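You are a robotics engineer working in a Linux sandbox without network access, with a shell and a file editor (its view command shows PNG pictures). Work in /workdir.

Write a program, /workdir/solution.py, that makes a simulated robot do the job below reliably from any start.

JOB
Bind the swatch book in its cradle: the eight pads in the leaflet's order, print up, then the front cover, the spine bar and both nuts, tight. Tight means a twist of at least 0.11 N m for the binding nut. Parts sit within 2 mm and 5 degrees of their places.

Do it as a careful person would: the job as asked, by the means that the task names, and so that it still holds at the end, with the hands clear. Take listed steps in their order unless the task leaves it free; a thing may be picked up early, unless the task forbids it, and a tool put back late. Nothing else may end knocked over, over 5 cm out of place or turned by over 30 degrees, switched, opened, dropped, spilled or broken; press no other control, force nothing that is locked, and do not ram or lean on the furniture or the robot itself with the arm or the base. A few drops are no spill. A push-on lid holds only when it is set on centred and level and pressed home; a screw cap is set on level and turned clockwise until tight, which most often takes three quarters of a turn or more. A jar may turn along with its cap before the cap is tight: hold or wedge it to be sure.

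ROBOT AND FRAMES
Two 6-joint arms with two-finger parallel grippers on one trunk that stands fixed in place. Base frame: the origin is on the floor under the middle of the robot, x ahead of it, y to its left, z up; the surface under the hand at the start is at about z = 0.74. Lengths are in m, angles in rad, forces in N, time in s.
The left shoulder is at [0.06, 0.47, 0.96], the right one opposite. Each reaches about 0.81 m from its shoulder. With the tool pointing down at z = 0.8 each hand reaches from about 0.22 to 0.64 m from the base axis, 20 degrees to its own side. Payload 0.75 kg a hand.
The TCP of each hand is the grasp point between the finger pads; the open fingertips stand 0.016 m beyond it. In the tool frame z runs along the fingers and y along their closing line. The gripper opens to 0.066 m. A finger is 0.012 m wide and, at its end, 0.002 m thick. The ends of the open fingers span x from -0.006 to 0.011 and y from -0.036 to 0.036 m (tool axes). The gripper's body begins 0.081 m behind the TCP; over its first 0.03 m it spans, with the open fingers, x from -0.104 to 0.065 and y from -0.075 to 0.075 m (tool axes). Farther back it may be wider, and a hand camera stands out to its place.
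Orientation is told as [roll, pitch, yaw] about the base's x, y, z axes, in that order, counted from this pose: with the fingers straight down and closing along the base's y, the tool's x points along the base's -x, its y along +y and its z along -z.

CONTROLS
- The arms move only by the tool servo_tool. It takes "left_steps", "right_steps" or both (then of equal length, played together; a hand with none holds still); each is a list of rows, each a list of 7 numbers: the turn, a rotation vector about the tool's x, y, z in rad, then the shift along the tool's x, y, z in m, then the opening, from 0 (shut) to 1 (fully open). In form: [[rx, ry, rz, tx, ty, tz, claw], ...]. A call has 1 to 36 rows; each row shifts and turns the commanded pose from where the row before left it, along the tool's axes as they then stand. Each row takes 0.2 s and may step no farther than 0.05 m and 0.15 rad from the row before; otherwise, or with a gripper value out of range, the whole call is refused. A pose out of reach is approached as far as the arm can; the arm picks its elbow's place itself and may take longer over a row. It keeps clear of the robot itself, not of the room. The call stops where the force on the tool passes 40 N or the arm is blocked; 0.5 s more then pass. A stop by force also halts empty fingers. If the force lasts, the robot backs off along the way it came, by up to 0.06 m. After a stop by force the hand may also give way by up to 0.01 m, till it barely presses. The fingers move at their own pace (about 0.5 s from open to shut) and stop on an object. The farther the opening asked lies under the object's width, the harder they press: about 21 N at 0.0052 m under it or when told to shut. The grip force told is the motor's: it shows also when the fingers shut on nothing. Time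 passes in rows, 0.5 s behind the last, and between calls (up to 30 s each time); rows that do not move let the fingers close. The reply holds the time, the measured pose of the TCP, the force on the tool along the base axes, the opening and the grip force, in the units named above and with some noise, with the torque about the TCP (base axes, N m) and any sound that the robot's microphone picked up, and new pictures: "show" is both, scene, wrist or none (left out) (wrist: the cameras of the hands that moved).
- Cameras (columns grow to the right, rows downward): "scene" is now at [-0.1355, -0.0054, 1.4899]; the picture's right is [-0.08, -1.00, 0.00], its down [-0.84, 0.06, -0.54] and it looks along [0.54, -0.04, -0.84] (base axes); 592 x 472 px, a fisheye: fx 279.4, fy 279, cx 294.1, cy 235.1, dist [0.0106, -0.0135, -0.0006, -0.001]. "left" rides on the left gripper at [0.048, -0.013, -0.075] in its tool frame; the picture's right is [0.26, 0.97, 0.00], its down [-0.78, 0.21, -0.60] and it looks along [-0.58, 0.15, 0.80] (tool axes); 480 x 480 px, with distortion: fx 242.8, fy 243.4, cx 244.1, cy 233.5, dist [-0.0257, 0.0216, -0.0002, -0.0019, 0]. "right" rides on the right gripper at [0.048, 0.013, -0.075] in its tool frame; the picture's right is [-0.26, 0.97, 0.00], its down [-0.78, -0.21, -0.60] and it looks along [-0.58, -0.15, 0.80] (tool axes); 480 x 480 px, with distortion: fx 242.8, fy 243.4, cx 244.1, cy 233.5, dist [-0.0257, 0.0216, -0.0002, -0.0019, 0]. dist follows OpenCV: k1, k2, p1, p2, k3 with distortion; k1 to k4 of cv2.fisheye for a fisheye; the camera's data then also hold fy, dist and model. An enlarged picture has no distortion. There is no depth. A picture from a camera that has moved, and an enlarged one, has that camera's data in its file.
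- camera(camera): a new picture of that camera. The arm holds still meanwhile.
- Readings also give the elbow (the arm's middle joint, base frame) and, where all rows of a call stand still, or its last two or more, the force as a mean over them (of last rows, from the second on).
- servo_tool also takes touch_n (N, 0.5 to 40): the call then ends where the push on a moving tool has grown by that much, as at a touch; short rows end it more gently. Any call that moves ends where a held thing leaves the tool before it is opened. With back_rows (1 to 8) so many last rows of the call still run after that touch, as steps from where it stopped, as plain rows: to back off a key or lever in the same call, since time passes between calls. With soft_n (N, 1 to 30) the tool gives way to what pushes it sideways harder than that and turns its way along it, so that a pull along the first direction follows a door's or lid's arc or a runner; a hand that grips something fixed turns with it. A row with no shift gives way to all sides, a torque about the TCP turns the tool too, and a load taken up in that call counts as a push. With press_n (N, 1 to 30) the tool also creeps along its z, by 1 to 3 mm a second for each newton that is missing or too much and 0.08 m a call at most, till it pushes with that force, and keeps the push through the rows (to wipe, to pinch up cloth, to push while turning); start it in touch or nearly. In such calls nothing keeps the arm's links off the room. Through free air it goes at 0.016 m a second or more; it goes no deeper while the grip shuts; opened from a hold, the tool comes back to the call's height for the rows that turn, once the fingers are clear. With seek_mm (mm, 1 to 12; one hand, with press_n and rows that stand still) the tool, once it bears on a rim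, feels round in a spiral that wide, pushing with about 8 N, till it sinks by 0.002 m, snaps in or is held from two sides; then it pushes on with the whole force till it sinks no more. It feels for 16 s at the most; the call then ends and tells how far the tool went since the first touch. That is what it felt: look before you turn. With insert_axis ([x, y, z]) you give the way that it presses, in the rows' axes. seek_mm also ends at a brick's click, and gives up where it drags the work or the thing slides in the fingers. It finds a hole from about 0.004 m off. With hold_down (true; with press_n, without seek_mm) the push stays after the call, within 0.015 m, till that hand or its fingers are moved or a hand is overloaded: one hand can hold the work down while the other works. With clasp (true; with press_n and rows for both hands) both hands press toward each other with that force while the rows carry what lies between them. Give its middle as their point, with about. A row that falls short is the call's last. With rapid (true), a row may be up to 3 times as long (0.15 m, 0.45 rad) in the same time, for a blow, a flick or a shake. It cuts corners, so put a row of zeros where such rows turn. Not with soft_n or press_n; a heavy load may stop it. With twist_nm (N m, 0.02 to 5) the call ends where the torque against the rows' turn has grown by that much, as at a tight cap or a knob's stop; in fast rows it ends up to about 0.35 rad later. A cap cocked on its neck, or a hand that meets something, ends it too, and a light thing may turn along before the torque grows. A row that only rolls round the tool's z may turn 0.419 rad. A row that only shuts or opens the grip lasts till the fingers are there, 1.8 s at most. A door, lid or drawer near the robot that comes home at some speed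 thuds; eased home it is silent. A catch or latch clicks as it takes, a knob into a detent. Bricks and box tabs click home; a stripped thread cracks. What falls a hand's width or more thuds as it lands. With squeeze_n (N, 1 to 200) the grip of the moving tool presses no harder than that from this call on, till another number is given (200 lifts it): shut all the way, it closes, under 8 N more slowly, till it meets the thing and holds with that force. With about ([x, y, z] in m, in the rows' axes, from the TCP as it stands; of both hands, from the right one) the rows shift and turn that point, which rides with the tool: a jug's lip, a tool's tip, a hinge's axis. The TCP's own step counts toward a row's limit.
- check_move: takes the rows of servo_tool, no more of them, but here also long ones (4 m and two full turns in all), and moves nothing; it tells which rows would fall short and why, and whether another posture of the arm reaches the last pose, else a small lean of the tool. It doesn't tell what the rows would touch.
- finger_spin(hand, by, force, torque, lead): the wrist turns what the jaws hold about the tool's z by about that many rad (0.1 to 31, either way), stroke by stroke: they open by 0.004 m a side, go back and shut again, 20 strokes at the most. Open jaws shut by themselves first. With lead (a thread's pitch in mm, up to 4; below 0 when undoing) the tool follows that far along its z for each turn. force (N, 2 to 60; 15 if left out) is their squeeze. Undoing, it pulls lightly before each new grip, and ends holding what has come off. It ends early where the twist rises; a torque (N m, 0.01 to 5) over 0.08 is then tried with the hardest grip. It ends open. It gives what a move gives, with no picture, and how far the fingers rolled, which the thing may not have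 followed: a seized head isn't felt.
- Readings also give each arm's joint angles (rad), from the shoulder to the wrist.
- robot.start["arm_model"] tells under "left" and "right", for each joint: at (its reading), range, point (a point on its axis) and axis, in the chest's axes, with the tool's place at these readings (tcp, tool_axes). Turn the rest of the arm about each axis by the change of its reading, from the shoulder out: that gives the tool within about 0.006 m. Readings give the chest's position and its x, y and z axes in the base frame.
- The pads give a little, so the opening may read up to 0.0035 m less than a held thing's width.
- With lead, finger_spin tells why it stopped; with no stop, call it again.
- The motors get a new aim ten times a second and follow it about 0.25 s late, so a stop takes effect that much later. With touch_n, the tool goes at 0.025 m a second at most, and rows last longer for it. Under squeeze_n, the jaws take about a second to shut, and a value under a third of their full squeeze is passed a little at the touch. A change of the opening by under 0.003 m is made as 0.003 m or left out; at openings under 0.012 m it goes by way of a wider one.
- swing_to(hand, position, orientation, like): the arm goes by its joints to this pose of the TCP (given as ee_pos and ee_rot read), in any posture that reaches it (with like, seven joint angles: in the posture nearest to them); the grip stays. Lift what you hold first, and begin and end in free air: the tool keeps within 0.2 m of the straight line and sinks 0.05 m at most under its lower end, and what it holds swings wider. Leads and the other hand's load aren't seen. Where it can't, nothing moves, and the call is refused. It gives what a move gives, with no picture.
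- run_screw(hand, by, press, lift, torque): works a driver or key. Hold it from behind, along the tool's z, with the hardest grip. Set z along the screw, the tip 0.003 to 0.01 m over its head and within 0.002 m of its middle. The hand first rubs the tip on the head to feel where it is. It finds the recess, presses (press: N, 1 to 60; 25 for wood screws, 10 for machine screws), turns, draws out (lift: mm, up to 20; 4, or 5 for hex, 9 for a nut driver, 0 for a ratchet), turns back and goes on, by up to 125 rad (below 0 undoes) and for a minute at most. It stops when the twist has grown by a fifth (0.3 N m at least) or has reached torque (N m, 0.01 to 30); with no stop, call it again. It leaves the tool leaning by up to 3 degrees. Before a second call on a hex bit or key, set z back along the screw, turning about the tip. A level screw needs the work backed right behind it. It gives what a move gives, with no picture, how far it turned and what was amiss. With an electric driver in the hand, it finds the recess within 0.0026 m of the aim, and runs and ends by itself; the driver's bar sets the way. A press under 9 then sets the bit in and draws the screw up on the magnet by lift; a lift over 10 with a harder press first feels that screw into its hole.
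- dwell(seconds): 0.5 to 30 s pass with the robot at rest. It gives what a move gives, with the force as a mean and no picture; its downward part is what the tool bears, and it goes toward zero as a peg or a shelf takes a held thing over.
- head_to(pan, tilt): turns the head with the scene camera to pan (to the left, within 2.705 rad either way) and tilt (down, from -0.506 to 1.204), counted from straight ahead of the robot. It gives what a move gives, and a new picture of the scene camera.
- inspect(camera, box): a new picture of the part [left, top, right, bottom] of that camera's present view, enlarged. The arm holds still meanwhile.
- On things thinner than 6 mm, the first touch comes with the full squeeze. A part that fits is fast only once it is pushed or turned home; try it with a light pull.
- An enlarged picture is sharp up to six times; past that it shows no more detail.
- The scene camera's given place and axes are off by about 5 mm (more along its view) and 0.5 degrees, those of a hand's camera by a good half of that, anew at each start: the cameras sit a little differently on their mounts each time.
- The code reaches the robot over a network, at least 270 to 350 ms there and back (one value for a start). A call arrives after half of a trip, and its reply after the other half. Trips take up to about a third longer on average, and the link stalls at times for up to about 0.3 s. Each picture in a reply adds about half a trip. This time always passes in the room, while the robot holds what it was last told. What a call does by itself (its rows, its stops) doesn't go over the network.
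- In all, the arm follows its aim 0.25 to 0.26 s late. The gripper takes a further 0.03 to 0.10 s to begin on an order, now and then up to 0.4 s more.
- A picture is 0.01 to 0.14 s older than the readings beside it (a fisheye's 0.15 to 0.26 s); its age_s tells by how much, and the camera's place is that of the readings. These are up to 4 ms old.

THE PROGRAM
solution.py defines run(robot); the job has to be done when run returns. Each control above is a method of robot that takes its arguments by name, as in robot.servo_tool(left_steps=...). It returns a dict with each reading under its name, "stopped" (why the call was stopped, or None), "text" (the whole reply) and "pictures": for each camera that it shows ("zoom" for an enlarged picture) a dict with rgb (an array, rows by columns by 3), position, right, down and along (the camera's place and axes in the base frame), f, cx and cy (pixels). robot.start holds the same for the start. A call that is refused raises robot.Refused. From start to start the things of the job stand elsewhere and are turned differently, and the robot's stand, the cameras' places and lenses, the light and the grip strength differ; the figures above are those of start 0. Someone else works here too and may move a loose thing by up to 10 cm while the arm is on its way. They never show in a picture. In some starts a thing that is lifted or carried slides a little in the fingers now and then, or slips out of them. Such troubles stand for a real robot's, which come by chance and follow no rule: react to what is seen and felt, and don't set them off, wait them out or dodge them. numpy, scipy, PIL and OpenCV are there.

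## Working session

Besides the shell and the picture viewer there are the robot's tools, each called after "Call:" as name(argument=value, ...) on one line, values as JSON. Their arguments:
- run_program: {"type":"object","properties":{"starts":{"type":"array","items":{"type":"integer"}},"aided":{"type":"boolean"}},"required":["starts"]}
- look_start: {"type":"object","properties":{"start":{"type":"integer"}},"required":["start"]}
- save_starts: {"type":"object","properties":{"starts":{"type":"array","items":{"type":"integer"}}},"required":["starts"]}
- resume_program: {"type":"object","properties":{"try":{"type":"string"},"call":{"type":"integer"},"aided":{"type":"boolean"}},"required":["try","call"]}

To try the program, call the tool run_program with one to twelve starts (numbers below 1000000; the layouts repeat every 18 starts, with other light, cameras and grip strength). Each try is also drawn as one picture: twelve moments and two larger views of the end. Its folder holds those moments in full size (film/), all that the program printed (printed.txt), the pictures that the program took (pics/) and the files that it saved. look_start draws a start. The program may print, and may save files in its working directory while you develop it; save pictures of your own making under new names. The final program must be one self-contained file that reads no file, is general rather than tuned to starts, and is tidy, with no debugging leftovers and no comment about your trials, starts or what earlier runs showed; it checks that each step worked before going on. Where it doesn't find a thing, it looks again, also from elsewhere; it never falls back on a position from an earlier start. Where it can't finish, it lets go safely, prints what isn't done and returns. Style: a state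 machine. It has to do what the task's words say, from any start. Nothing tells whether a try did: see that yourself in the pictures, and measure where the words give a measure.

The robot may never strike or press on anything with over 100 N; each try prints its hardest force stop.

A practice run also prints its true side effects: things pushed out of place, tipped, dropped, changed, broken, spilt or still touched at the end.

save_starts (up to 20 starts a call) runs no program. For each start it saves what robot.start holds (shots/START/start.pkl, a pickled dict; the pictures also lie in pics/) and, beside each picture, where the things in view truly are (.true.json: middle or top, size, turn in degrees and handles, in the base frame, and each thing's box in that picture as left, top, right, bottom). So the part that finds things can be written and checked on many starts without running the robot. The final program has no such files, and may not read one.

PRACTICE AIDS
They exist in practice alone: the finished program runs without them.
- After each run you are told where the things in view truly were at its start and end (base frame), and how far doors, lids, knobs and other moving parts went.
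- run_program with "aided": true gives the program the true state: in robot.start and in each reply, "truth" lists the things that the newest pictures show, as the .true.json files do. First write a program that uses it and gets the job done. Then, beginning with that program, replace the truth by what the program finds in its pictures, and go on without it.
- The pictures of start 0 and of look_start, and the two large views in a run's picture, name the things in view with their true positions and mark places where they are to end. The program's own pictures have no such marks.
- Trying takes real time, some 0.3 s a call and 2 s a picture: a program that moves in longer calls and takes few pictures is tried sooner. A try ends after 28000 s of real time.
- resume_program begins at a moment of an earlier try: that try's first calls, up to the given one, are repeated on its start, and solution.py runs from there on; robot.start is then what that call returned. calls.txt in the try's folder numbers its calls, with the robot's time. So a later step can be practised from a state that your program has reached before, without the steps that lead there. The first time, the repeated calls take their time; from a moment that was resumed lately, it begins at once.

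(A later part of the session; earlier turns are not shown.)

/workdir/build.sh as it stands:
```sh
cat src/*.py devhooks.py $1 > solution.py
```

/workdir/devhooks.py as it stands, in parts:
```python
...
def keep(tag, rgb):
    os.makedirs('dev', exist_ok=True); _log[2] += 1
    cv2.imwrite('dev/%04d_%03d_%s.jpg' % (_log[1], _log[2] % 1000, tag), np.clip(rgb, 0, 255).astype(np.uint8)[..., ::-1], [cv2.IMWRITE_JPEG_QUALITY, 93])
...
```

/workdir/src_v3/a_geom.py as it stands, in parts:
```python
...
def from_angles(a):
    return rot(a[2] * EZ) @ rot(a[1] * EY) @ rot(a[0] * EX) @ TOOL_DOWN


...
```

Call:
run_program(starts=[36,37,39,42,47,51,52,44], aided=true)

```text
start 36: the program ran to its end; ended at 561 s after 256 calls; force stops 1, the hardest at 40 N; side effects: none; picture: runs/037_start36/film.png
truly, at the start (base frame, m): purple swatch pad middle [0.484, -0.3, 0.76], turned -98.0 degrees; blue swatch pad middle [0.4, 0.081, 0.76], turned -84.0 degrees; green swatch pad middle [0.566, 0.1, 0.76], turned -84.0 degrees; yellow swatch pad middle [0.317, -0.278, 0.76], turned -98.0 degrees; orange swatch pad middle [0.316, 0.071, 0.76], turned -84.0 degrees; red swatch pad middle [0.567, -0.312, 0.76], turned -98.0 degrees; pink swatch pad middle [0.483, 0.09, 0.76], turned -84.0 degrees; white swatch pad middle [0.401, -0.289, 0.76], turned -98.0 degrees; front cover middle [0.322, -0.103, 0.759], turned -90.0 degrees; spine bar middle [0.407, -0.103, 0.759], turned -90.0 degrees; binding nut middle [0.48, -0.482, 0.746], turned -128.0 degrees; binding nut middle [0.44, -0.435, 0.746], turned -95.0 degrees; cover rest middle [0.362, -0.103, 0.749], turned -90.0 degrees; pad rest middle [0.442, -0.295, 0.749], turned -98.0 degrees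; pad rest middle [0.441, 0.085, 0.749], turned -84.0 degrees; back cover middle [0.518, -0.11, 0.791], turned -90.0 degrees
truly, at the end (base frame, m): purple swatch pad middle [0.484, -0.3, 0.76], turned -98.0 degrees; blue swatch pad middle [0.4, 0.081, 0.76], turned -84.0 degrees; green swatch pad middle [0.566, 0.1, 0.76], turned -84.0 degrees; yellow swatch pad middle [0.317, -0.278, 0.76], turned -98.0 degrees; orange swatch pad middle [0.316, 0.071, 0.76], turned -84.0 degrees; red swatch pad middle [0.567, -0.312, 0.76], turned -98.0 degrees; pink swatch pad middle [0.483, 0.09, 0.76], turned -84.0 degrees; white swatch pad middle [0.401, -0.289, 0.76], turned -98.0 degrees; front cover middle [0.484, -0.525, 0.744], turned -74.0 degrees; spine bar middle [0.407, -0.103, 0.759], turned -90.0 degrees; binding nut middle [0.487, -0.472, 0.799], turned -124.0 degrees; binding nut middle [0.443, -0.434, 0.746], turned -89.0 degrees; back cover middle [0.485, -0.524, 0.769], turned -74.0 degrees; yellow t-shirt middle [0.508, 0.558, 0.753], its own corners (two of the hem, then the upper outer ends) [[0.302, 0.692, 0.742], [0.441, 0.393, 0.744], [0.535, 0.433, 0.741], [0.646, 0.778, 0.742]], the middle of its top edge [0.636, 0.487, 0.742], 58% lying open; pad rest middle [0.442, -0.295, 0.749], turned -98.0 degrees; cover rest middle [0.362, -0.103, 0.749], turned -90.0 degrees
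In set_nut: the nut doesn't go on the post
In pick: the first nut isn't where it was
In pick: the first nut isn't where it was
In set_nut: the first nut has left its place in the fingers
In set_nut: the first nut has left its place in the fingers
In set_nut: the book isn't as high as it should be
Not done: first nut, second nut, first nut again

start 37: the program ran to its end; ended at 874 s after 353 calls; force stops 0; side effects: swatch back tipped; swatch back on the floor; swatch front on the floor; swatch nut1 on the floor; picture: runs/037_start37/film.png
truly, at the start (base frame, m): purple swatch pad middle [0.478, -0.189, 0.76], turned -93.0 degrees; blue swatch pad middle [0.421, 0.241, 0.76], turned -83.0 degrees; green swatch pad middle [0.587, 0.262, 0.76], turned -83.0 degrees; yellow swatch pad middle [0.31, -0.179, 0.76], turned -93.0 degrees; orange swatch pad middle [0.337, 0.23, 0.76], turned -83.0 degrees; red swatch pad middle [0.562, -0.193, 0.76], turned -93.0 degrees; pink swatch pad middle [0.504, 0.251, 0.76], turned -83.0 degrees; white swatch pad middle [0.394, -0.184, 0.76], turned -93.0 degrees; front cover middle [0.293, -0.008, 0.759], turned -90.0 degrees; spine bar middle [0.378, -0.008, 0.759], turned -90.0 degrees; binding nut middle [0.448, -0.327, 0.746], turned 112.0 degrees; binding nut middle [0.58, -0.341, 0.746], turned 101.0 degrees; cover rest middle [0.333, -0.008, 0.749], turned -90.0 degrees; pad rest middle [0.436, -0.186, 0.749], turned -93.0 degrees; back cover middle [0.518, 0.04, 0.791], turned -90.0 degrees; pad rest middle [0.462, 0.246, 0.749], turned -83.0 degrees
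truly, at the end (base frame, m): purple swatch pad middle [0.478, -0.189, 0.76], turned -93.0 degrees; blue swatch pad middle [0.421, 0.241, 0.76], turned -83.0 degrees; green swatch pad middle [0.587, 0.262, 0.76], turned -83.0 degrees; yellow swatch pad middle [0.31, -0.179, 0.76], turned -93.0 degrees; orange swatch pad middle [0.337, 0.23, 0.76], turned -83.0 degrees; red swatch pad middle [0.562, -0.193, 0.76], turned -93.0 degrees; pink swatch pad middle [0.504, 0.251, 0.76], turned -83.0 degrees; white swatch pad middle [0.394, -0.184, 0.76], turned -93.0 degrees; front cover middle [0.406, -0.547, 0.013], turned 135.0 degrees; spine bar middle [0.378, -0.008, 0.759], turned -90.0 degrees; binding nut middle [0.451, -0.315, 0.746], turned 110.0 degrees; pad rest middle [0.462, 0.246, 0.749], turned -83.0 degrees; pad rest middle [0.436, -0.186, 0.749], turned -93.0 degrees; yellow t-shirt middle [0.508, 0.708, 0.753], its own corners (two of the hem, then the upper outer ends) [[0.302, 0.842, 0.742], [0.441, 0.543, 0.744], [0.535, 0.583, 0.741], [0.646, 0.928, 0.742]], the middle of its top edge [0.636, 0.637, 0.742], 58% lying open
In set_nut: the nut doesn't go on the post
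In set_nut: the book isn't as high as it should be
In set_nut: the book isn't as high as it should be
In set_nut: the book isn't as high as it should be
In set_nut: the book isn't as high as it should be
In set_nut: the book isn't as high as it should be
Not done: first nut, second nut, first nut again

start 39: the program ran to its end; ended at 640 s after 275 calls; force stops 0; side effects: none; picture: runs/037_start39/film.png
truly, at the start (base frame, m): purple swatch pad middle [0.573, -0.142, 0.76], turned -84.0 degrees; blue swatch pad middle [0.506, 0.298, 0.76], turned -67.0 degrees; green swatch pad middle [0.661, 0.363, 0.76], turned -67.0 degrees; yellow swatch pad middle [0.406, -0.161, 0.76], turned -84.0 degrees; orange swatch pad middle [0.429, 0.266, 0.76], turned -67.0 degrees; red swatch pad middle [0.656, -0.133, 0.76], turned -84.0 degrees; pink swatch pad middle [0.584, 0.33, 0.76], turned -67.0 degrees; white swatch pad middle [0.489, -0.151, 0.76], turned -84.0 degrees; front cover middle [0.42, 0.072, 0.759], turned -79.0 degrees; spine bar middle [0.504, 0.088, 0.759], turned -79.0 degrees; binding nut middle [0.534, -0.265, 0.746], turned 121.0 degrees; binding nut middle [0.654, -0.258, 0.746], turned -145.0 degrees; pad rest middle [0.531, -0.147, 0.749], turned -84.0 degrees; cover rest middle [0.46, 0.08, 0.749], turned -79.0 degrees; pad rest middle [0.545, 0.314, 0.749], turned -67.0 degrees; back cover middle [0.618, 0.09, 0.791], turned -90.0 degrees
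truly, at the end (base frame, m): purple swatch pad middle [0.573, -0.142, 0.76], turned -84.0 degrees; blue swatch pad middle [0.506, 0.298, 0.76], turned -67.0 degrees; green swatch pad middle [0.661, 0.363, 0.76], turned -67.0 degrees; yellow swatch pad middle [0.406, -0.161, 0.76], turned -84.0 degrees; orange swatch pad middle [0.429, 0.266, 0.76], turned -67.0 degrees; red swatch pad middle [0.656, -0.133, 0.76], turned -84.0 degrees; pink swatch pad middle [0.584, 0.33, 0.76], turned -67.0 degrees; white swatch pad middle [0.489, -0.151, 0.76], turned -84.0 degrees; front cover middle [0.618, 0.091, 0.766], turned -90.0 degrees; spine bar middle [0.503, 0.087, 0.759], turned -79.0 degrees; binding nut middle [0.634, 0.041, 0.821], turned 156.0 degrees; pad rest middle [0.545, 0.314, 0.749], turned -67.0 degrees; pad rest middle [0.531, -0.147, 0.749], turned -84.0 degrees; cover rest middle [0.459, 0.078, 0.749], turned -79.0 degrees; yellow t-shirt middle [0.608, 0.758, 0.753], its own corners (two of the hem, then the upper outer ends) [[0.401, 0.892, 0.742], [0.541, 0.593, 0.744], [0.635, 0.633, 0.741], [0.746, 0.978, 0.742]], the middle of its top edge [0.736, 0.687, 0.742], 58% lying open
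In pick: the second nut isn't in the fingers
In pick: the second nut isn't where it was
In pick: the second nut isn't in the fingers
The book is bound.

start 42: the program ran to its end; ended at 480 s after 227 calls; force stops 1, the hardest at 40 N; side effects: none; picture: runs/037_start42/film.png
truly, at the start (base frame, m): purple swatch pad middle [0.558, -0.328, 0.76], turned -99.0 degrees; blue swatch pad middle [0.47, 0.118, 0.76], turned -62.0 degrees; green swatch pad middle [0.619, 0.196, 0.76], turned -62.0 degrees; yellow swatch pad middle [0.392, -0.301, 0.76], turned -99.0 degrees; orange swatch pad middle [0.396, 0.08, 0.76], turned -62.0 degrees; red swatch pad middle [0.641, -0.341, 0.76], turned -99.0 degrees; pink swatch pad middle [0.545, 0.157, 0.76], turned -62.0 degrees; white swatch pad middle [0.475, -0.315, 0.76], turned -99.0 degrees; front cover middle [0.363, -0.109, 0.759], turned -78.0 degrees; spine bar middle [0.446, -0.091, 0.759], turned -78.0 degrees; binding nut middle [0.491, -0.444, 0.746], turned 60.0 degrees; binding nut middle [0.587, -0.451, 0.746], turned -156.0 degrees; cover rest middle [0.402, -0.1, 0.749], turned -78.0 degrees; pad rest middle [0.508, 0.138, 0.749], turned -62.0 degrees; pad rest middle [0.517, -0.321, 0.749], turned -99.0 degrees; back cover middle [0.568, -0.11, 0.791], turned -90.0 degrees
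truly, at the end (base frame, m): purple swatch pad middle [0.558, -0.328, 0.76], turned -99.0 degrees; blue swatch pad middle [0.47, 0.118, 0.76], turned -62.0 degrees; green swatch pad middle [0.619, 0.196, 0.76], turned -62.0 degrees; yellow swatch pad middle [0.392, -0.301, 0.76], turned -99.0 degrees; orange swatch pad middle [0.396, 0.08, 0.76], turned -62.0 degrees; red swatch pad middle [0.641, -0.341, 0.76], turned -99.0 degrees; pink swatch pad middle [0.545, 0.157, 0.76], turned -62.0 degrees; white swatch pad middle [0.475, -0.315, 0.76], turned -99.0 degrees; front cover middle [0.579, -0.484, 0.744], turned -76.0 degrees; spine bar middle [0.446, -0.091, 0.759], turned -78.0 degrees; binding nut middle [0.433, -0.426, 0.746], turned 50.0 degrees; binding nut middle [0.582, -0.433, 0.799], turned 172.0 degrees; pad rest middle [0.517, -0.321, 0.749], turned -99.0 degrees; yellow t-shirt middle [0.558, 0.558, 0.753], its own corners (two of the hem, then the upper outer ends) [[0.352, 0.692, 0.742], [0.491, 0.393, 0.744], [0.585, 0.433, 0.741], [0.696, 0.778, 0.742]], the middle of its top edge [0.686, 0.487, 0.742], 58% lying open; back cover middle [0.579, -0.486, 0.769], turned -75.0 degrees; cover rest middle [0.402, -0.1, 0.749], turned -78.0 degrees
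In set_nut: the nut doesn't go on the post
In recover: the right arm met something
In pick: the first nut isn't where it was
In pick: the first nut isn't where it was
In pick: the first nut isn't where it was
In set_nut: the book isn't as high as it should be
Not done: first nut, second nut, first nut again

start 47: the program ran to its end; ended at 422 s after 193 calls; force stops 0; side effects: none; picture: runs/037_start47/film.png
truly, at the start (base frame, m): purple swatch pad middle [0.594, -0.266, 0.76], turned -82.0 degrees; blue swatch pad middle [0.492, 0.187, 0.76], turned -114.0 degrees; green swatch pad middle [0.645, 0.118, 0.76], turned -114.0 degrees; yellow swatch pad middle [0.427, -0.288, 0.76], turned -82.0 degrees; orange swatch pad middle [0.415, 0.221, 0.76], turned -114.0 degrees; red swatch pad middle [0.677, -0.255, 0.76], turned -82.0 degrees; pink swatch pad middle [0.569, 0.153, 0.76], turned -114.0 degrees; white swatch pad middle [0.51, -0.277, 0.76], turned -82.0 degrees; front cover middle [0.437, -0.061, 0.759], turned -111.0 degrees; spine bar middle [0.517, -0.091, 0.759], turned -111.0 degrees; binding nut middle [0.565, -0.443, 0.746], turned 104.0 degrees; binding nut middle [0.673, -0.383, 0.746], turned -9.0 degrees; cover rest middle [0.475, -0.075, 0.749], turned -111.0 degrees; pad rest middle [0.53, 0.17, 0.749], turned -114.0 degrees; back cover middle [0.618, -0.06, 0.791], turned -90.0 degrees; pad rest middle [0.552, -0.272, 0.749], turned -82.0 degrees
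truly, at the end (base frame, m): purple swatch pad middle [0.594, -0.266, 0.76], turned -82.0 degrees; blue swatch pad middle [0.492, 0.187, 0.76], turned -114.0 degrees; green swatch pad middle [0.645, 0.118, 0.76], turned -114.0 degrees; yellow swatch pad middle [0.427, -0.288, 0.76], turned -82.0 degrees; orange swatch pad middle [0.415, 0.221, 0.76], turned -114.0 degrees; red swatch pad middle [0.677, -0.255, 0.76], turned -82.0 degrees; pink swatch pad middle [0.569, 0.153, 0.76], turned -114.0 degrees; white swatch pad middle [0.51, -0.277, 0.76], turned -82.0 degrees; front cover middle [0.618, -0.06, 0.766], turned -90.0 degrees; spine bar middle [0.517, -0.091, 0.759], turned -111.0 degrees; binding nut middle [0.633, -0.011, 0.821], turned 70.0 degrees; binding nut middle [0.633, -0.111, 0.821], turned -17.0 degrees; pad rest middle [0.552, -0.272, 0.749], turned -82.0 degrees; yellow t-shirt middle [0.608, 0.608, 0.753], its own corners (two of the hem, then the upper outer ends) [[0.402, 0.742, 0.742], [0.541, 0.443, 0.744], [0.635, 0.483, 0.741], [0.746, 0.828, 0.742]], the middle of its top edge [0.736, 0.537, 0.742], 58% lying open; pad rest middle [0.53, 0.17, 0.749], turned -114.0 degrees
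The book is bound.

start 51: the program ran to its end; ended at 399 s after 181 calls; force stops 0; side effects: none; picture: runs/037_start51/film.png
truly, at the start (base frame, m): purple swatch pad middle [0.594, -0.283, 0.76], turned -99.0 degrees; blue swatch pad middle [0.499, 0.198, 0.76], turned -109.0 degrees; green swatch pad middle [0.658, 0.143, 0.76], turned -109.0 degrees; yellow swatch pad middle [0.428, -0.258, 0.76], turned -99.0 degrees; orange swatch pad middle [0.42, 0.225, 0.76], turned -109.0 degrees; red swatch pad middle [0.677, -0.296, 0.76], turned -99.0 degrees; pink swatch pad middle [0.579, 0.171, 0.76], turned -109.0 degrees; white swatch pad middle [0.511, -0.27, 0.76], turned -99.0 degrees; front cover middle [0.429, -0.084, 0.759], turned -88.0 degrees; spine bar middle [0.514, -0.081, 0.759], turned -88.0 degrees; binding nut middle [0.421, -0.416, 0.746], turned 88.0 degrees; binding nut middle [0.507, -0.435, 0.746], turned 63.0 degrees; cover rest middle [0.469, -0.082, 0.749], turned -88.0 degrees; pad rest middle [0.553, -0.277, 0.749], turned -99.0 degrees; pad rest middle [0.539, 0.184, 0.749], turned -109.0 degrees; back cover middle [0.618, -0.06, 0.791], turned -90.0 degrees
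truly, at the end (base frame, m): purple swatch pad middle [0.594, -0.283, 0.76], turned -99.0 degrees; blue swatch pad middle [0.499, 0.198, 0.76], turned -109.0 degrees; green swatch pad middle [0.658, 0.143, 0.76], turned -109.0 degrees; yellow swatch pad middle [0.428, -0.258, 0.76], turned -99.0 degrees; orange swatch pad middle [0.42, 0.225, 0.76], turned -109.0 degrees; red swatch pad middle [0.677, -0.296, 0.76], turned -99.0 degrees; pink swatch pad middle [0.579, 0.171, 0.76], turned -109.0 degrees; white swatch pad middle [0.511, -0.27, 0.76], turned -99.0 degrees; front cover middle [0.617, -0.06, 0.766], turned -90.0 degrees; spine bar middle [0.514, -0.081, 0.759], turned -88.0 degrees; binding nut middle [0.633, -0.11, 0.821], turned 62.0 degrees; pad rest middle [0.553, -0.277, 0.749], turned -99.0 degrees; yellow t-shirt middle [0.608, 0.608, 0.753], its own corners (two of the hem, then the upper outer ends) [[0.401, 0.742, 0.742], [0.541, 0.443, 0.744], [0.635, 0.483, 0.741], [0.746, 0.828, 0.742]], the middle of its top edge [0.736, 0.537, 0.742], 58% lying open; pad rest middle [0.539, 0.184, 0.749], turned -109.0 degrees
In pick: the second nut isn't where it was
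In choose_nut: the nut is out of reach
The book is bound.

start 52: the program ran to its end; ended at 443 s after 193 calls; force stops 0; side effects: none; picture: runs/037_start52/film.png
truly, at the start (base frame, m): purple swatch pad middle [0.554, -0.133, 0.76], turned -93.0 degrees; blue swatch pad middle [0.448, 0.33, 0.76], turned -85.0 degrees; green swatch pad middle [0.615, 0.345, 0.76], turned -85.0 degrees; yellow swatch pad middle [0.386, -0.125, 0.76], turned -93.0 degrees; orange swatch pad middle [0.364, 0.323, 0.76], turned -85.0 degrees; red swatch pad middle [0.637, -0.137, 0.76], turned -93.0 degrees; pink swatch pad middle [0.532, 0.337, 0.76], turned -85.0 degrees; white swatch pad middle [0.47, -0.129, 0.76], turned -93.0 degrees; front cover middle [0.397, 0.055, 0.759], turned -57.0 degrees; spine bar middle [0.468, 0.101, 0.759], turned -57.0 degrees; binding nut middle [0.446, -0.282, 0.746], turned -138.0 degrees; binding nut middle [0.644, -0.261, 0.746], turned 53.0 degrees; cover rest middle [0.43, 0.077, 0.749], turned -57.0 degrees; pad rest middle [0.49, 0.334, 0.749], turned -85.0 degrees; back cover middle [0.568, 0.09, 0.791], turned -90.0 degrees; pad rest middle [0.512, -0.131, 0.749], turned -93.0 degrees
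truly, at the end (base frame, m): purple swatch pad middle [0.554, -0.133, 0.76], turned -93.0 degrees; blue swatch pad middle [0.448, 0.33, 0.76], turned -85.0 degrees; green swatch pad middle [0.615, 0.345, 0.76], turned -85.0 degrees; yellow swatch pad middle [0.386, -0.125, 0.76], turned -93.0 degrees; orange swatch pad middle [0.364, 0.323, 0.76], turned -85.0 degrees; red swatch pad middle [0.637, -0.137, 0.76], turned -93.0 degrees; pink swatch pad middle [0.532, 0.337, 0.76], turned -85.0 degrees; white swatch pad middle [0.47, -0.129, 0.76], turned -93.0 degrees; front cover middle [0.568, 0.09, 0.766], turned -90.0 degrees; spine bar middle [0.468, 0.101, 0.759], turned -57.0 degrees; binding nut middle [0.583, 0.14, 0.821], turned -113.0 degrees; binding nut middle [0.583, 0.04, 0.821], turned 30.0 degrees; pad rest middle [0.49, 0.334, 0.749], turned -85.0 degrees; pad rest middle [0.512, -0.131, 0.749], turned -93.0 degrees; yellow t-shirt middle [0.558, 0.758, 0.753], its own corners (two of the hem, then the upper outer ends) [[0.351, 0.892, 0.742], [0.491, 0.593, 0.744], [0.585, 0.633, 0.741], [0.696, 0.978, 0.742]], the middle of its top edge [0.686, 0.687, 0.742], 58% lying open; cover rest middle [0.43, 0.076, 0.749], turned -57.0 degrees
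The book is bound.

start 44: the program ran to its end; ended at 394 s after 172 calls; force stops 0; side effects: none; picture: runs/037_start44/film.png
truly, at the start (base frame, m): purple swatch pad middle [0.509, -0.257, 0.76], turned -99.0 degrees; blue swatch pad middle [0.398, 0.227, 0.76], turned -113.0 degrees; green swatch pad middle [0.552, 0.161, 0.76], turned -113.0 degrees; yellow swatch pad middle [0.343, -0.231, 0.76], turned -99.0 degrees; orange swatch pad middle [0.321, 0.26, 0.76], turned -113.0 degrees; red swatch pad middle [0.592, -0.27, 0.76], turned -99.0 degrees; pink swatch pad middle [0.475, 0.194, 0.76], turned -113.0 degrees; white swatch pad middle [0.426, -0.244, 0.76], turned -99.0 degrees; front cover middle [0.321, -0.045, 0.759], turned -92.0 degrees; spine bar middle [0.406, -0.048, 0.759], turned -92.0 degrees; binding nut middle [0.431, -0.389, 0.746], turned -83.0 degrees; binding nut middle [0.51, -0.371, 0.746], turned 97.0 degrees; cover rest middle [0.361, -0.046, 0.749], turned -92.0 degrees; back cover middle [0.518, -0.01, 0.791], turned -90.0 degrees; pad rest middle [0.436, 0.211, 0.749], turned -113.0 degrees; pad rest middle [0.467, -0.25, 0.749], turned -99.0 degrees
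truly, at the end (base frame, m): purple swatch pad middle [0.509, -0.257, 0.76], turned -99.0 degrees; blue swatch pad middle [0.398, 0.227, 0.76], turned -113.0 degrees; green swatch pad middle [0.552, 0.161, 0.76], turned -113.0 degrees; yellow swatch pad middle [0.343, -0.231, 0.76], turned -99.0 degrees; orange swatch pad middle [0.321, 0.26, 0.76], turned -113.0 degrees; red swatch pad middle [0.592, -0.27, 0.76], turned -99.0 degrees; pink swatch pad middle [0.475, 0.194, 0.76], turned -113.0 degrees; white swatch pad middle [0.426, -0.244, 0.76], turned -99.0 degrees; front cover middle [0.518, -0.01, 0.766], turned -90.0 degrees; spine bar middle [0.406, -0.048, 0.759], turned -92.0 degrees; binding nut middle [0.534, -0.06, 0.821], turned -86.0 degrees; binding nut middle [0.534, 0.04, 0.821], turned 80.0 degrees; pad rest middle [0.467, -0.25, 0.749], turned -99.0 degrees; pad rest middle [0.436, 0.211, 0.749], turned -113.0 degrees; yellow t-shirt middle [0.508, 0.658, 0.753], its own corners (two of the hem, then the upper outer ends) [[0.302, 0.792, 0.742], [0.441, 0.493, 0.744], [0.535, 0.533, 0.741], [0.646, 0.878, 0.742]], the middle of its top edge [0.636, 0.587, 0.742], 58% lying open
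The book is bound.
```

```bash
cd /workdir && for s in 36 37 39 42 44 47 51 52; do echo "--- $s"; grep -E "touch|TRIAL|TROUBLE|nut plan" runs/037_start$s/log.txt | head -14; done
```

```text
--- 36
  85 nut plan 0.0004083 right True [33. 70. 70.]
 103 touch -1.028
 116 TRIAL right 0.04047 [ 1.1   0.07 -2.44]
 133 TROUBLE the nut doesn't go on the post
 148 nut plan 0.0004083 right True [33. 70. 70.]
 150 TROUBLE the first nut isn't where it was
 157 nut plan 0.0004083 right True [33. 70. 70.]
 159 TROUBLE the first nut isn't where it was
 166 nut plan 0.0004083 right True [33. 70. 70.]
 180 TROUBLE the first nut has left its place in the fingers
 195 nut plan 0.0004083 right True [33. 70. 70.]
 208 TROUBLE the first nut has left its place in the fingers
 223 nut plan 0.0004083 right True [33. 70. 70.]
 242 touch -7.234
--- 37
  88 nut plan 8.537 right True [45. 70. 55.]
 107 touch -3.608
 124 TRIAL right 0.1749 [ 0.88 -0.19 -3.65]
 141 TROUBLE the nut doesn't go on the post
 159 nut plan 8.82 right True [45. 70. 45.]
 179 touch -7.078
 181 TROUBLE the book isn't as high as it should be
 196 nut plan 8.818 right True [45. 70. 45.]
 216 touch -7.974
 218 TROUBLE the book isn't as high as it should be
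 235 nut plan 8.815 right True [45. 70. 45.]
 256 touch -9.426
 258 TROUBLE the book isn't as high as it should be
 277 nut plan 8.834 right True [45. 70. 45.]
--- 39
  79 nut plan 12.03 right False [33. 60. 70.]
 102 nut plan 0.1569 left True [ 33. -80. -50.]
 126 touch -1.522
 145 TRIAL left 0.1643 [ 1.08 -0.02 -0.84]
 159 TRIAL left 3.718 [-1.02 -0.07 -4.02]
 163 nut plan 12 right False [33. 70. 70.]
 186 nut plan 2.158 left True [ 45. -80. -45.]
 197 TROUBLE the second nut isn't in the fingers
 204 nut plan 7.412 left True [ 45. -35. -45.]
 206 TROUBLE the second nut isn't where it was
 213 nut plan 2.104 left True [ 45. -80. -45.]
 226 TROUBLE the second nut isn't in the fingers
 233 nut plan 2.098 left True [ 45. -80. -45.]
 253 touch 0.03935
--- 42
  84 nut plan 0.2009 right True [38. 70. 60.]
 107 touch -4.694
 120 TRIAL right -0.4637 [ 0.95 -0.43 -4.28]
 137 TRIAL right -7.367 [ 3.35  2.81 -0.25]
 148 TROUBLE the nut doesn't go on the post
 154 TROUBLE the right arm met something
 162 nut plan 0.2016 right True [38. 70. 60.]
 164 TROUBLE the first nut isn't where it was
 171 nut plan 0.2016 right True [38. 70. 60.]
 173 TROUBLE the first nut isn't where it was
 180 nut plan 0.2016 right True [38. 70. 60.]
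 182 TROUBLE the first nut isn't where it was
 189 nut plan 0.2016 right True [38. 70. 60.]
 208 touch -8.353
--- 44
  91 nut plan 1.02 right True [42. 70. 55.]
 110 touch -1.525
 128 TRIAL right 3.589 [-0.12 -0.6  -4.27]
 132 nut plan 0.0004083 right True [33. 70. 70.]
 152 touch -1.102
 167 TRIAL right 3.463 [-0.05 -0.97 -3.87]
--- 47
  91 nut plan 7.39 right True [45. 70. 45.]
 113 touch -3.799
 128 TRIAL right 0.1158 [-0.37 -0.34 -3.45]
 145 TRIAL right 3.676 [-0.47  0.57 -6.77]
 149 nut plan 0.4002 right True [38. 55. 50.]
 171 touch -3.213
 188 TRIAL right 3.878 [ 0.15  0.55 -7.4 ]
--- 51
  85 nut plan 10.56 right True [45. 70. 45.]
 105 touch -0.2033
 121 TRIAL right 3.613 [-0.19 -0.26 -4.16]
 125 nut plan 0.5308 right True [38. 70. 40.]
 129 TROUBLE the second nut isn't where it was
 136 TROUBLE the nut is out of reach
 140 nut plan 0.5308 right True [38. 70. 40.]
 158 touch -0.4751
 176 TRIAL right 3.953 [-0.12 -0.36 -4.97]
--- 52
  92 nut plan 12.01 right False [33. 70. 75.]
 109 nut plan 0.06291 left True [ 33. -85. -70.]
 130 touch -2.119
 148 TRIAL left 3.706 [-0.55  0.33 -6.02]
 152 nut plan 6.791 right True [45. 70. 50.]
 173 touch -1.948
 188 TRIAL right 3.747 [ 0.28 -0.4  -5.24]
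```

```bash
cd /workdir && awk '/== set_nut/{f=1} f' runs/037_start36/log.txt | grep -v truth | head -60
```

```text
  95 == set_nut ['first nut'] t=244 real=222
  97 held right [ 0.04 -0.03 -0.03 -0.    0.04  0.  ] 0.8333 * None
  98   hover [-0.91 -1.43 -0.51  2.48 10.11 -1.38]
  99   dip [522.11 -55.94 824.46] 0 [1.5 0.5 2.6]
 100   dip [521.1  -56.45 818.58] 0 [-1.1 -0.2  1.8]
 101   dip [521.53 -57.51 818.31] 3.729 [-8.1 -3.8  3.6]
 102   dip [521.82 -57.4  818.17] 7.591 [-7.8 -5.5  6.3]
 103 touch -1.028
 107 held right [-0.06  0.01 -0.07 -0.05  0.36  0.  ] 1  None
 108 book right [ 0.8   0.55  1.46 -0.37  1.63  4.43 -0.58  0.2   1.27 -8.81  4.67  1.46] 0.8833 [1.0] [1.0]
 110   hover [ -0.49  -3.15  -4.33  -3.09   5.02 -11.54]
 111   hover [ -0.23  -0.16  -0.72  -5.55   4.74 -10.52]
 112   dip [529.63 -58.47 823.14] 0 [1.7 0.9 3. ]
 113   dip [528.93 -59.99 818.25] 0 [-3.5 -1.4  3.2]
 114   dip [529.28 -59.77 818.15] 3.907 [-4.9 -4.   6.5]
 115   dip [529.15 -59.76 818.13] 7.884 [-3.9 -1.8  8.8]
 116 TRIAL right 0.04047 [ 1.1   0.07 -2.44]
 120 held right [-0.06 -0.03 -0.06  0.01  0.15  0.  ] 1  None
 121 book right [-1.18 -0.19  0.42  0.98  0.22 -8.69 -0.1   0.3   0.34  1.12  1.21 -6.11] 0.4074 [0.3] [0.3]
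 123 held right [-0.   -0.01 -0.07  0.01  0.18  0.  ] 1  None
 124 book right [-1.76  0.13  1.31 -0.76 -2.64 -8.04  0.34 -0.1   0.3  -4.58 -4.36 -3.03] 0.3636 [0.5] [0.5]
 126 held right [ 0.01  0.01 -0.06  0.01  0.16  0.  ] 1  None
 127 book right [-1.81  0.11  1.23 -0.41 -2.6  -7.94  0.33  0.    0.33 -4.53 -4.13 -4.07] 0.4 [0.3] [0.3]
 129 held right [ 0.09  0.   -0.06  0.01  0.15  0.  ] 1  None
 130 book right [-1.14  0.05  1.26 -0.32 -0.96 -8.43 -0.05  0.    0.56 -1.6  -1.68 -2.89] 0.4107 [0.0] [0.0]
 132 held right [ 0.1   0.01 -0.04  0.02  0.03  0.  ] 1  None
 133 book right [-1.87 -0.36  1.13  0.3  -2.42 -6.54  0.36  0.18  0.33 -3.42 -2.91 -5.68] 0.3962 [0.5714285714285714] [0.5714285714285714]
 133 TROUBLE the nut doesn't go on the post
 134 == recover ['first nut'] t=294 real=278
 138   hover [  0.29  -3.94  -8.04 -23.9   23.   -17.77]
 139   hover [-0.15 -1.86 -2.01 -1.97  5.91 -4.95]
 140   hover [ 0.38  3.97  0.83 -1.98  1.45  0.04]
 141   hover [0.02 1.65 1.57 1.74 2.61 3.94]
 142 STOPPED servo_tool stopped in row 1 (right hand): the force on the tool passed its limit at 40 N (the readings are from after the stop); the commanded pose is now the measured one
 142   sink [ 474.48 -482.83  756.07] 3.606
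 144 == survey ['first nut'] t=324 real=308
 148 survey [] {'back': [0.512, -0.11, 0.767]} [array([ 516.85, -502.75,  751.88]), array([ 434.02, -434.61,  751.86])]
 148 == choose_nut ['first nut'] t=327 real=316
 148 nut plan 0.0004083 right True [33. 70. 70.]
 148 == pick ['first nut'] t=327 real=317
 150 above right [-2.98  8.62  0.   -0.01  0.01 -0.  ] 0.2083 * [142.43 138.62 132.17]
 150 TROUBLE the first nut isn't where it was
 151 == recover ['first nut'] t=337 real=322
 153 == survey ['first nut'] t=342 real=324
 157 survey [] {'back': [0.512, -0.11, 0.767]} [array([ 516.81, -502.73,  751.88]), array([ 434.  , -434.58,  751.87])]
 157 == choose_nut ['first nut'] t=346 real=332
 157 nut plan 0.0004083 right True [33. 70. 70.]
 157 == pick ['first nut'] t=346 real=333
 159 above right [-2.23  7.32 -0.   -0.01 -0.01  0.  ] 0.2222 * [142.91 138.64 132.59]
 159 TROUBLE the first nut isn't where it was
 160 == recover ['first nut'] t=356 real=339
 162 == survey ['first nut'] t=361 real=341
 166 survey [] {'back': [0.512, -0.11, 0.767]} [array([ 434.02, -434.55,  751.87]), array([ 516.87, -502.75,  751.89])]
 166 == choose_nut ['first nut'] t=364 real=349
 166 nut plan 0.0004083 right True [33. 70. 70.]
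 166 == pick ['first nut'] t=364 real=350
 168 above right [ 0.51  0.61 -0.08 -0.09  0.1   0.  ] 1  [248.87 247.23 188.97]
 169   hover [ 1.52 -3.31  0.89 -4.35 -3.87 -4.62]
 170   hover [ 1.59  0.13  0.83 -4.47 -7.28 -4.39]
 171   hover [ 0.79  0.09  0.37 -4.09 -6.71 -3.75]
```

```bash
cd /workdir && for s in 36 37 42; do ls runs/037_start$s/dev | grep -E "touch|sunk|book" | head -9 | tr '\n' ' '; echo; done; cat mont.py
```

```text
0051_003_book.jpg 0081_010_book.jpg 0104_016_touch.jpg 0108_018_book.jpg 0117_019_sunk.jpg 0121_021_book.jpg 0124_023_book.jpg 0127_025_book.jpg 0130_027_book.jpg 
0054_003_book.jpg 0084_010_book.jpg 0108_016_touch.jpg 0112_018_book.jpg 0125_019_sunk.jpg 0129_021_book.jpg 0132_023_book.jpg 0135_025_book.jpg 0138_027_book.jpg 
0049_003_book.jpg 0080_010_book.jpg 0108_016_touch.jpg 0112_018_book.jpg 0121_019_sunk.jpg 0125_021_book.jpg 0128_023_book.jpg 0138_024_sunk.jpg 0142_026_book.jpg 
import sys,cv2,numpy as np,os
def mont(files,out,cols=3,size=None,rot=False):
    ims=[]
    for f in files:
        im=cv2.imread(f) if isinstance(f,str) else f.copy()
        if rot: im=im[::-1,::-1].copy()
        if size: 
            s=size/max(im.shape[:2]); im=cv2.resize(im,None,fx=s,fy=s,interpolation=cv2.INTER_AREA if s<1 else cv2.INTER_CUBIC)
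        if isinstance(f,str): cv2.putText(im,os.path.basename(f)[:-4],(3,14),0,0.5,(0,255,255),1)
        ims.append(im)
    H=max(i.shape[0] for i in ims); W=max(i.shape[1] for i in ims)
    rows=(len(ims)+cols-1)//cols
    M=np.zeros((rows*H,cols*W,3),np.uint8)
    for k,im in enumerate(ims):
        r,c=divmod(k,cols); M[r*H:r*H+im.shape[0],c*W:c*W+im.shape[1]]=im
    cv2.imwrite(out,M)
if __name__=='__main__':
    out,cols,size=sys.argv[1],int(sys.argv[2]),int(sys.argv[3])
    mont(sys.argv[4:],out,cols,size or None)
```

```bash
cd /workdir && for s in 37 42 47 44; do echo "--- $s"; awk '/== set_nut/{f=1} f' runs/037_start$s/log.txt | grep -v truth | head -36 | grep -E "dip|touch|TRIAL|book"; done
```

```text
--- 37
 102   dip [535.67  98.16 816.85] 0 [ -9.1 -10.1   1.3]
 103   dip [535.5   98.25 816.48] 3.632 [-3.2 -3.9  2.2]
 104   dip [536.2   97.19 815.22] 6.373 [ -9.2 -10.    4.8]
 105   dip [536.48  97.1  814.71] 7.487 [-0.5 -0.3  4.5]
 106   dip [536.58  97.18 814.63] 7.918 [-0.9 -0.3  4.8]
 107 touch -3.608
 112 book right [ 0.32  1.5  -0.07  0.57  1.05 -0.42 -0.15 -0.03  0.66  5.36  4.02  0.69] 0.8723 [0.6415094339622641] [1.0]
 120   dip [544.38  96.75 821.53] 0.7113 [1.9 1.6 2.7]
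 121   dip [543.82  94.84 814.75] 0 [-10.2 -10.3   2.2]
 122   dip [544.21  95.09 814.59] 3.837 [-7.2 -7.4  4.8]
 123   dip [544.72  95.29 814.45] 7.704 [-11.2 -11.6   7. ]
 124 TRIAL right 0.1749 [ 0.88 -0.19 -3.65]
 129 book right [-1.26  1.4  -0.34 -1.61  0.27 10.62  0.11  0.13 -0.24 -5.14 -3.13  1.96] 0.6667 [0.3448275862068966] [0.2]
 132 book right [-0.08  0.93  0.06 -0.41  0.76  4.05 -0.22 -0.2   0.09  0.57  0.94  4.58] 0.3333 [0.4444444444444444] [0.5]
 135 book right [ 0.18  0.69  0.16 -0.76  1.59  0.23 -0.4  -0.25  0.39  1.31  2.93  4.31] 0.3226 [0.41379310344827586] [0.7]
 138 book right [ 0.03 -3.25  0.12 -0.51  0.1   6.84  0.   -0.13  0.05 -0.53  0.68  3.92] 0.6842 [0.0] [0.0]
 141 book right [-0.46  0.02  0.42  2.1  -0.89  0.8   0.    0.04  0.12  3.91  0.76 -0.17] 0.5556 [0.391304347826087] [0.3]
--- 42
 101   dip [583.43 -62.49 823.3 ] 0.0298 [1.  0.7 2.4]
 102   dip [581.07 -65.02 814.83] 0 [-8.  -6.8  0.9]
 103   dip [581.77 -64.95 813.53] 2.459 [-4.8 -2.3  4.8]
 104   dip [582.07 -64.97 813.43] 4.823 [1.3 1.3 3.9]
 105   dip [582.76 -64.79 813.48] 7.24 [-1.1 -0.7  4.5]
 106   dip [582.13 -64.81 813.37] 7.889 [-7.8 -5.   5. ]
 107 touch -4.694
 112 book right [ -1.44   1.31   0.17   0.19   3.28 -10.4   -0.75  -0.28   1.07   2.54   8.2    2.1 ] 0.9259 [0.7586206896551724] [1.0]
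 116   dip [592.05 -64.13 819.17] 0.8615 [1.9 0.8 2. ]
 117   dip [591.43 -64.77 814.04] 0 [-2.2 -1.5  2.9]
 118   dip [591.26 -65.04 813.92] 3.88 [-6.1 -4.4  4.9]
 119   dip [591.33 -65.06 813.84] 7.795 [-7.4 -4.1  6.9]
 120 TRIAL right -0.4637 [ 0.95 -0.43 -4.28]
 125 book right [ -0.94   2.29   0.23  -0.33  -0.77  10.38  -0.08  -0.58  -0.31 -13.1   -1.41  10.58] 0.5 [0.39655172413793105] [0.4]
 128 book right [  1.5    0.54   2.73  -2.15  -0.12 -28.2   -0.38  -1.33   1.16  14.76   2.62   6.26] 0.7 [0.5333333333333333] [0.4]
 134   dip [593.33 -63.83 820.92] 3.635 [-2.3 -1.5  5.6]
 135   dip [593.96 -63.49 820.7 ] 7.41 [ 1.2 -1.2  6.4]
 136   dip [594.35 -63.26 820.74] 8.041 [2.8 1.6 8.4]
 137 TRIAL right -7.367 [ 3.35  2.81 -0.25]
 142 book right [ 0.45 -0.95  2.39 -1.12 -0.57  5.84  0.12 -0.63  0.67 15.05  3.18  8.7 ] 0.6792 [0.2982456140350877] [0.5]
--- 47
 108   dip [637.44  -7.96 829.81] 2.947 [2.  2.4 2.2]
 109   dip [634.76  -8.87 818.98] 0 [-8.4 -5.9  1.3]
 110   dip [635.22  -9.6  817.97] 2.988 [-11.8  -8.8   3.1]
 111   dip [635.68  -9.28 817.96] 6.4 [-4.3 -4.1  3.9]
 112   dip [636.09  -9.32 817.75] 7.79 [1.6 1.  4.2]
 113 touch -3.799
 118 book right [-0.63 -0.05 -0.35  0.37  2.94 -3.04 -0.37  0.5   0.98  7.31  6.3  -5.42] 0.875 [0.7555555555555555] [0.9]
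 124   dip [641.06 -13.1  819.51] 0 [-4.  -4.4  2.3]
 125   dip [640.38 -13.14 818.02] 2.514 [-12.   -8.9   3.4]
 126   dip [640.94 -13.02 817.91] 6.405 [-3.1 -2.5  4.7]
 127   dip [640.82 -13.03 817.63] 7.721 [-10.9  -7.9   6.6]
 128 TRIAL right 0.1158 [-0.37 -0.34 -3.45]
 133 book right [ 0.34  0.17 -0.24  6.14 -1.16 -5.66 -0.63 -0.01  1.12  4.98  8.55  0.3 ] 0.9444 [0.7017543859649122] [1.0]
 140   dip [641.39 -13.   820.32] 0 [3.3 3.7 2.5]
 141   dip [640.97 -13.27 817.12] 0.7979 [-3.9 -2.2  2. ]
 142   dip [640.83 -13.12 816.84] 4.523 [-2.5 -0.8  3.8]
 143   dip [640.49 -12.68 814.22] 5.382 [-7.2 -5.1  3. ]
 144   dip [640.54 -12.65 814.07] 7.849 [-4.5 -3.6  4.4]
 145 TRIAL right 3.676 [-0.47  0.57 -6.77]
--- 44
 106   dip [533.88  45.19 821.28] 0 [-3.2 -2.7  1.8]
 107   dip [533.1   44.32 818.31] 1.023 [-2.7 -2.2  2.7]
 108   dip [533.18  44.38 818.32] 5.038 [0.5 0.2 4.3]
 109   dip [533.34  44.54 818.24] 7.913 [-5.9 -5.7  6.2]
 110 touch -1.525
 115 book right [-0.85  0.4  -0.67 -1.36  3.12 -1.15 -0.42  0.27  0.6   2.38  4.57 -2.01] 0.8222 [0.6190476190476191] [0.7]
 123   dip [539.7   44.37 823.73] 0.2674 [1.5 1.2 2.6]
 124   dip [539.08  42.89 816.34] 0 [-6.1 -5.2  1.9]
 125   dip [538.76  42.6  814.95] 2.607 [-3.5 -3.4  3.8]
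 126   dip [539.06  42.84 814.73] 6.389 [-3.5 -2.6  4.8]
 127   dip [539.15  42.79 814.65] 7.917 [-2.9 -3.8  6.9]
 128 TRIAL right 3.589 [-0.12 -0.6  -4.27]
```

```bash
cd /workdir && python3 mont.py tmp/m.png 3 520 runs/037_start36/dev/{0104_016_touch,0117_019_sunk,0121_021_book}.jpg runs/037_start37/dev/{0108_016_touch,0125_019_sunk,0129_021_book}.jpg runs/037_start42/dev/{0108_016_touch,0121_019_sunk,0125_021_book}.jpg
```

```text
(no output)
```

View /workdir/tmp/m.png

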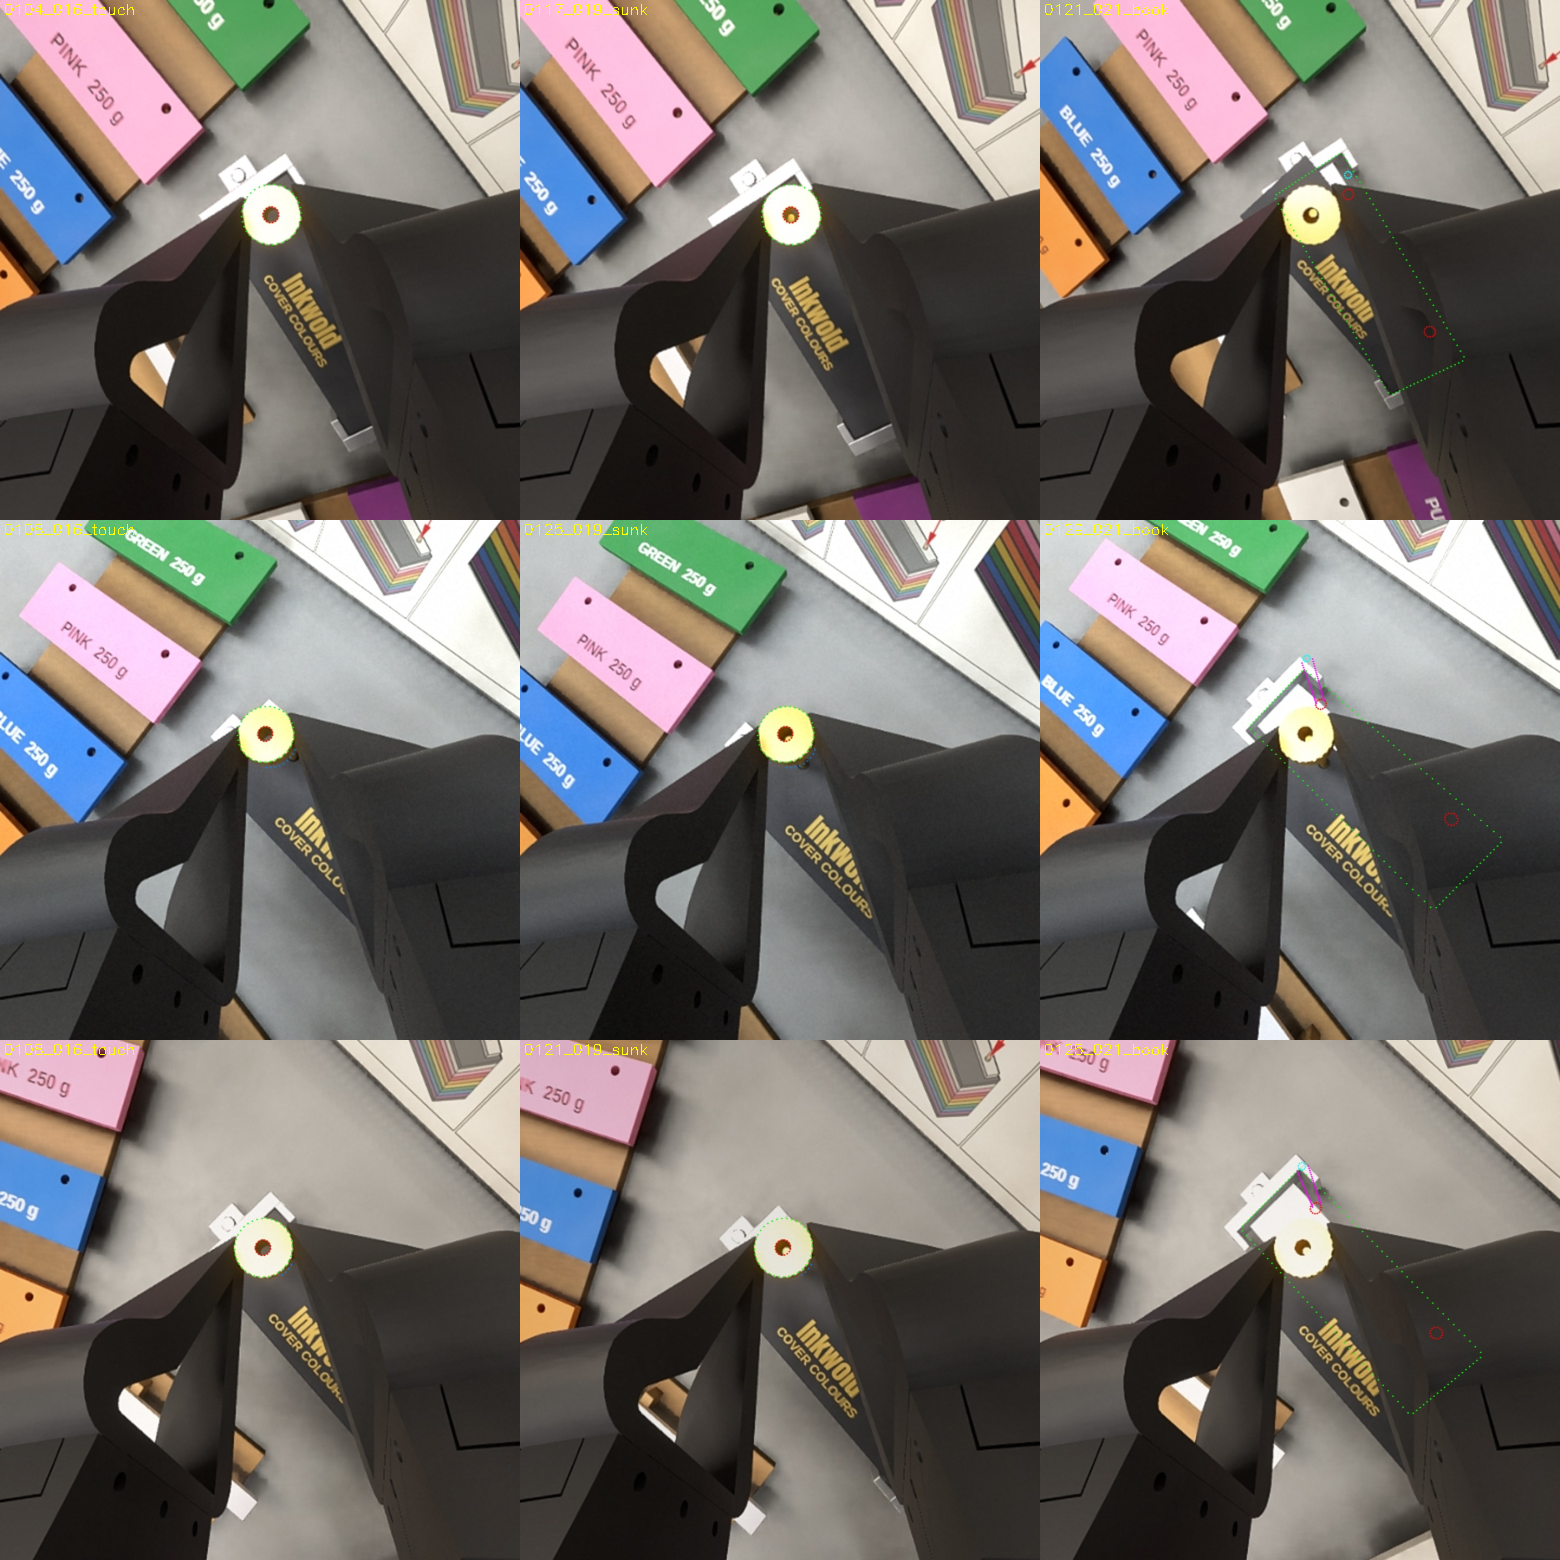

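```bash
cd /workdir && cat > e20.py <<'EOF'

def run(robot):
    h = 'right'
    def show(tag):
        r = robot.camera(camera=h)
        keep(tag, r['pictures'][h]['rgb'])
        print(tag, r[h + '_ee_pos'], r[h + '_contact_force'], [(x['name'][:5], x['centre'], x.get('tilt')) for x in r['truth'] if ('nut' in x['name'] or 'back' in x['name']) and x['centre'][2] > .78])
        return r
    r = show('s0')
    R = from_angles(r[h + '_ee_rot'])
    for k in range(7):
        robot.servo_tool(right_steps=[[0, 0, 0, *np.round(R.T @ [0, 0, 0.0025], 4).tolist(), 0.0]])
        show('u%d' % k)
    for k in range(8):
        robot.servo_tool(right_steps=[[0, 0, 0, *np.round(R.T @ [0, 0, -0.003], 4).tolist(), 0.0]])
        show('d%d' % k)
EOF
sh build.sh e20.py; sed -n 113,120p runs/037_start36/calls.txt | cut -c1-200
```

```text
113 276.4 s servo_tool
114 277.5 s servo_tool
115 278.5 s servo_tool
116 279.7 s servo_tool
117 280.0 s camera
118 281.7 s servo_tool
119 283.6 s servo_tool
120 283.9 s camera
```

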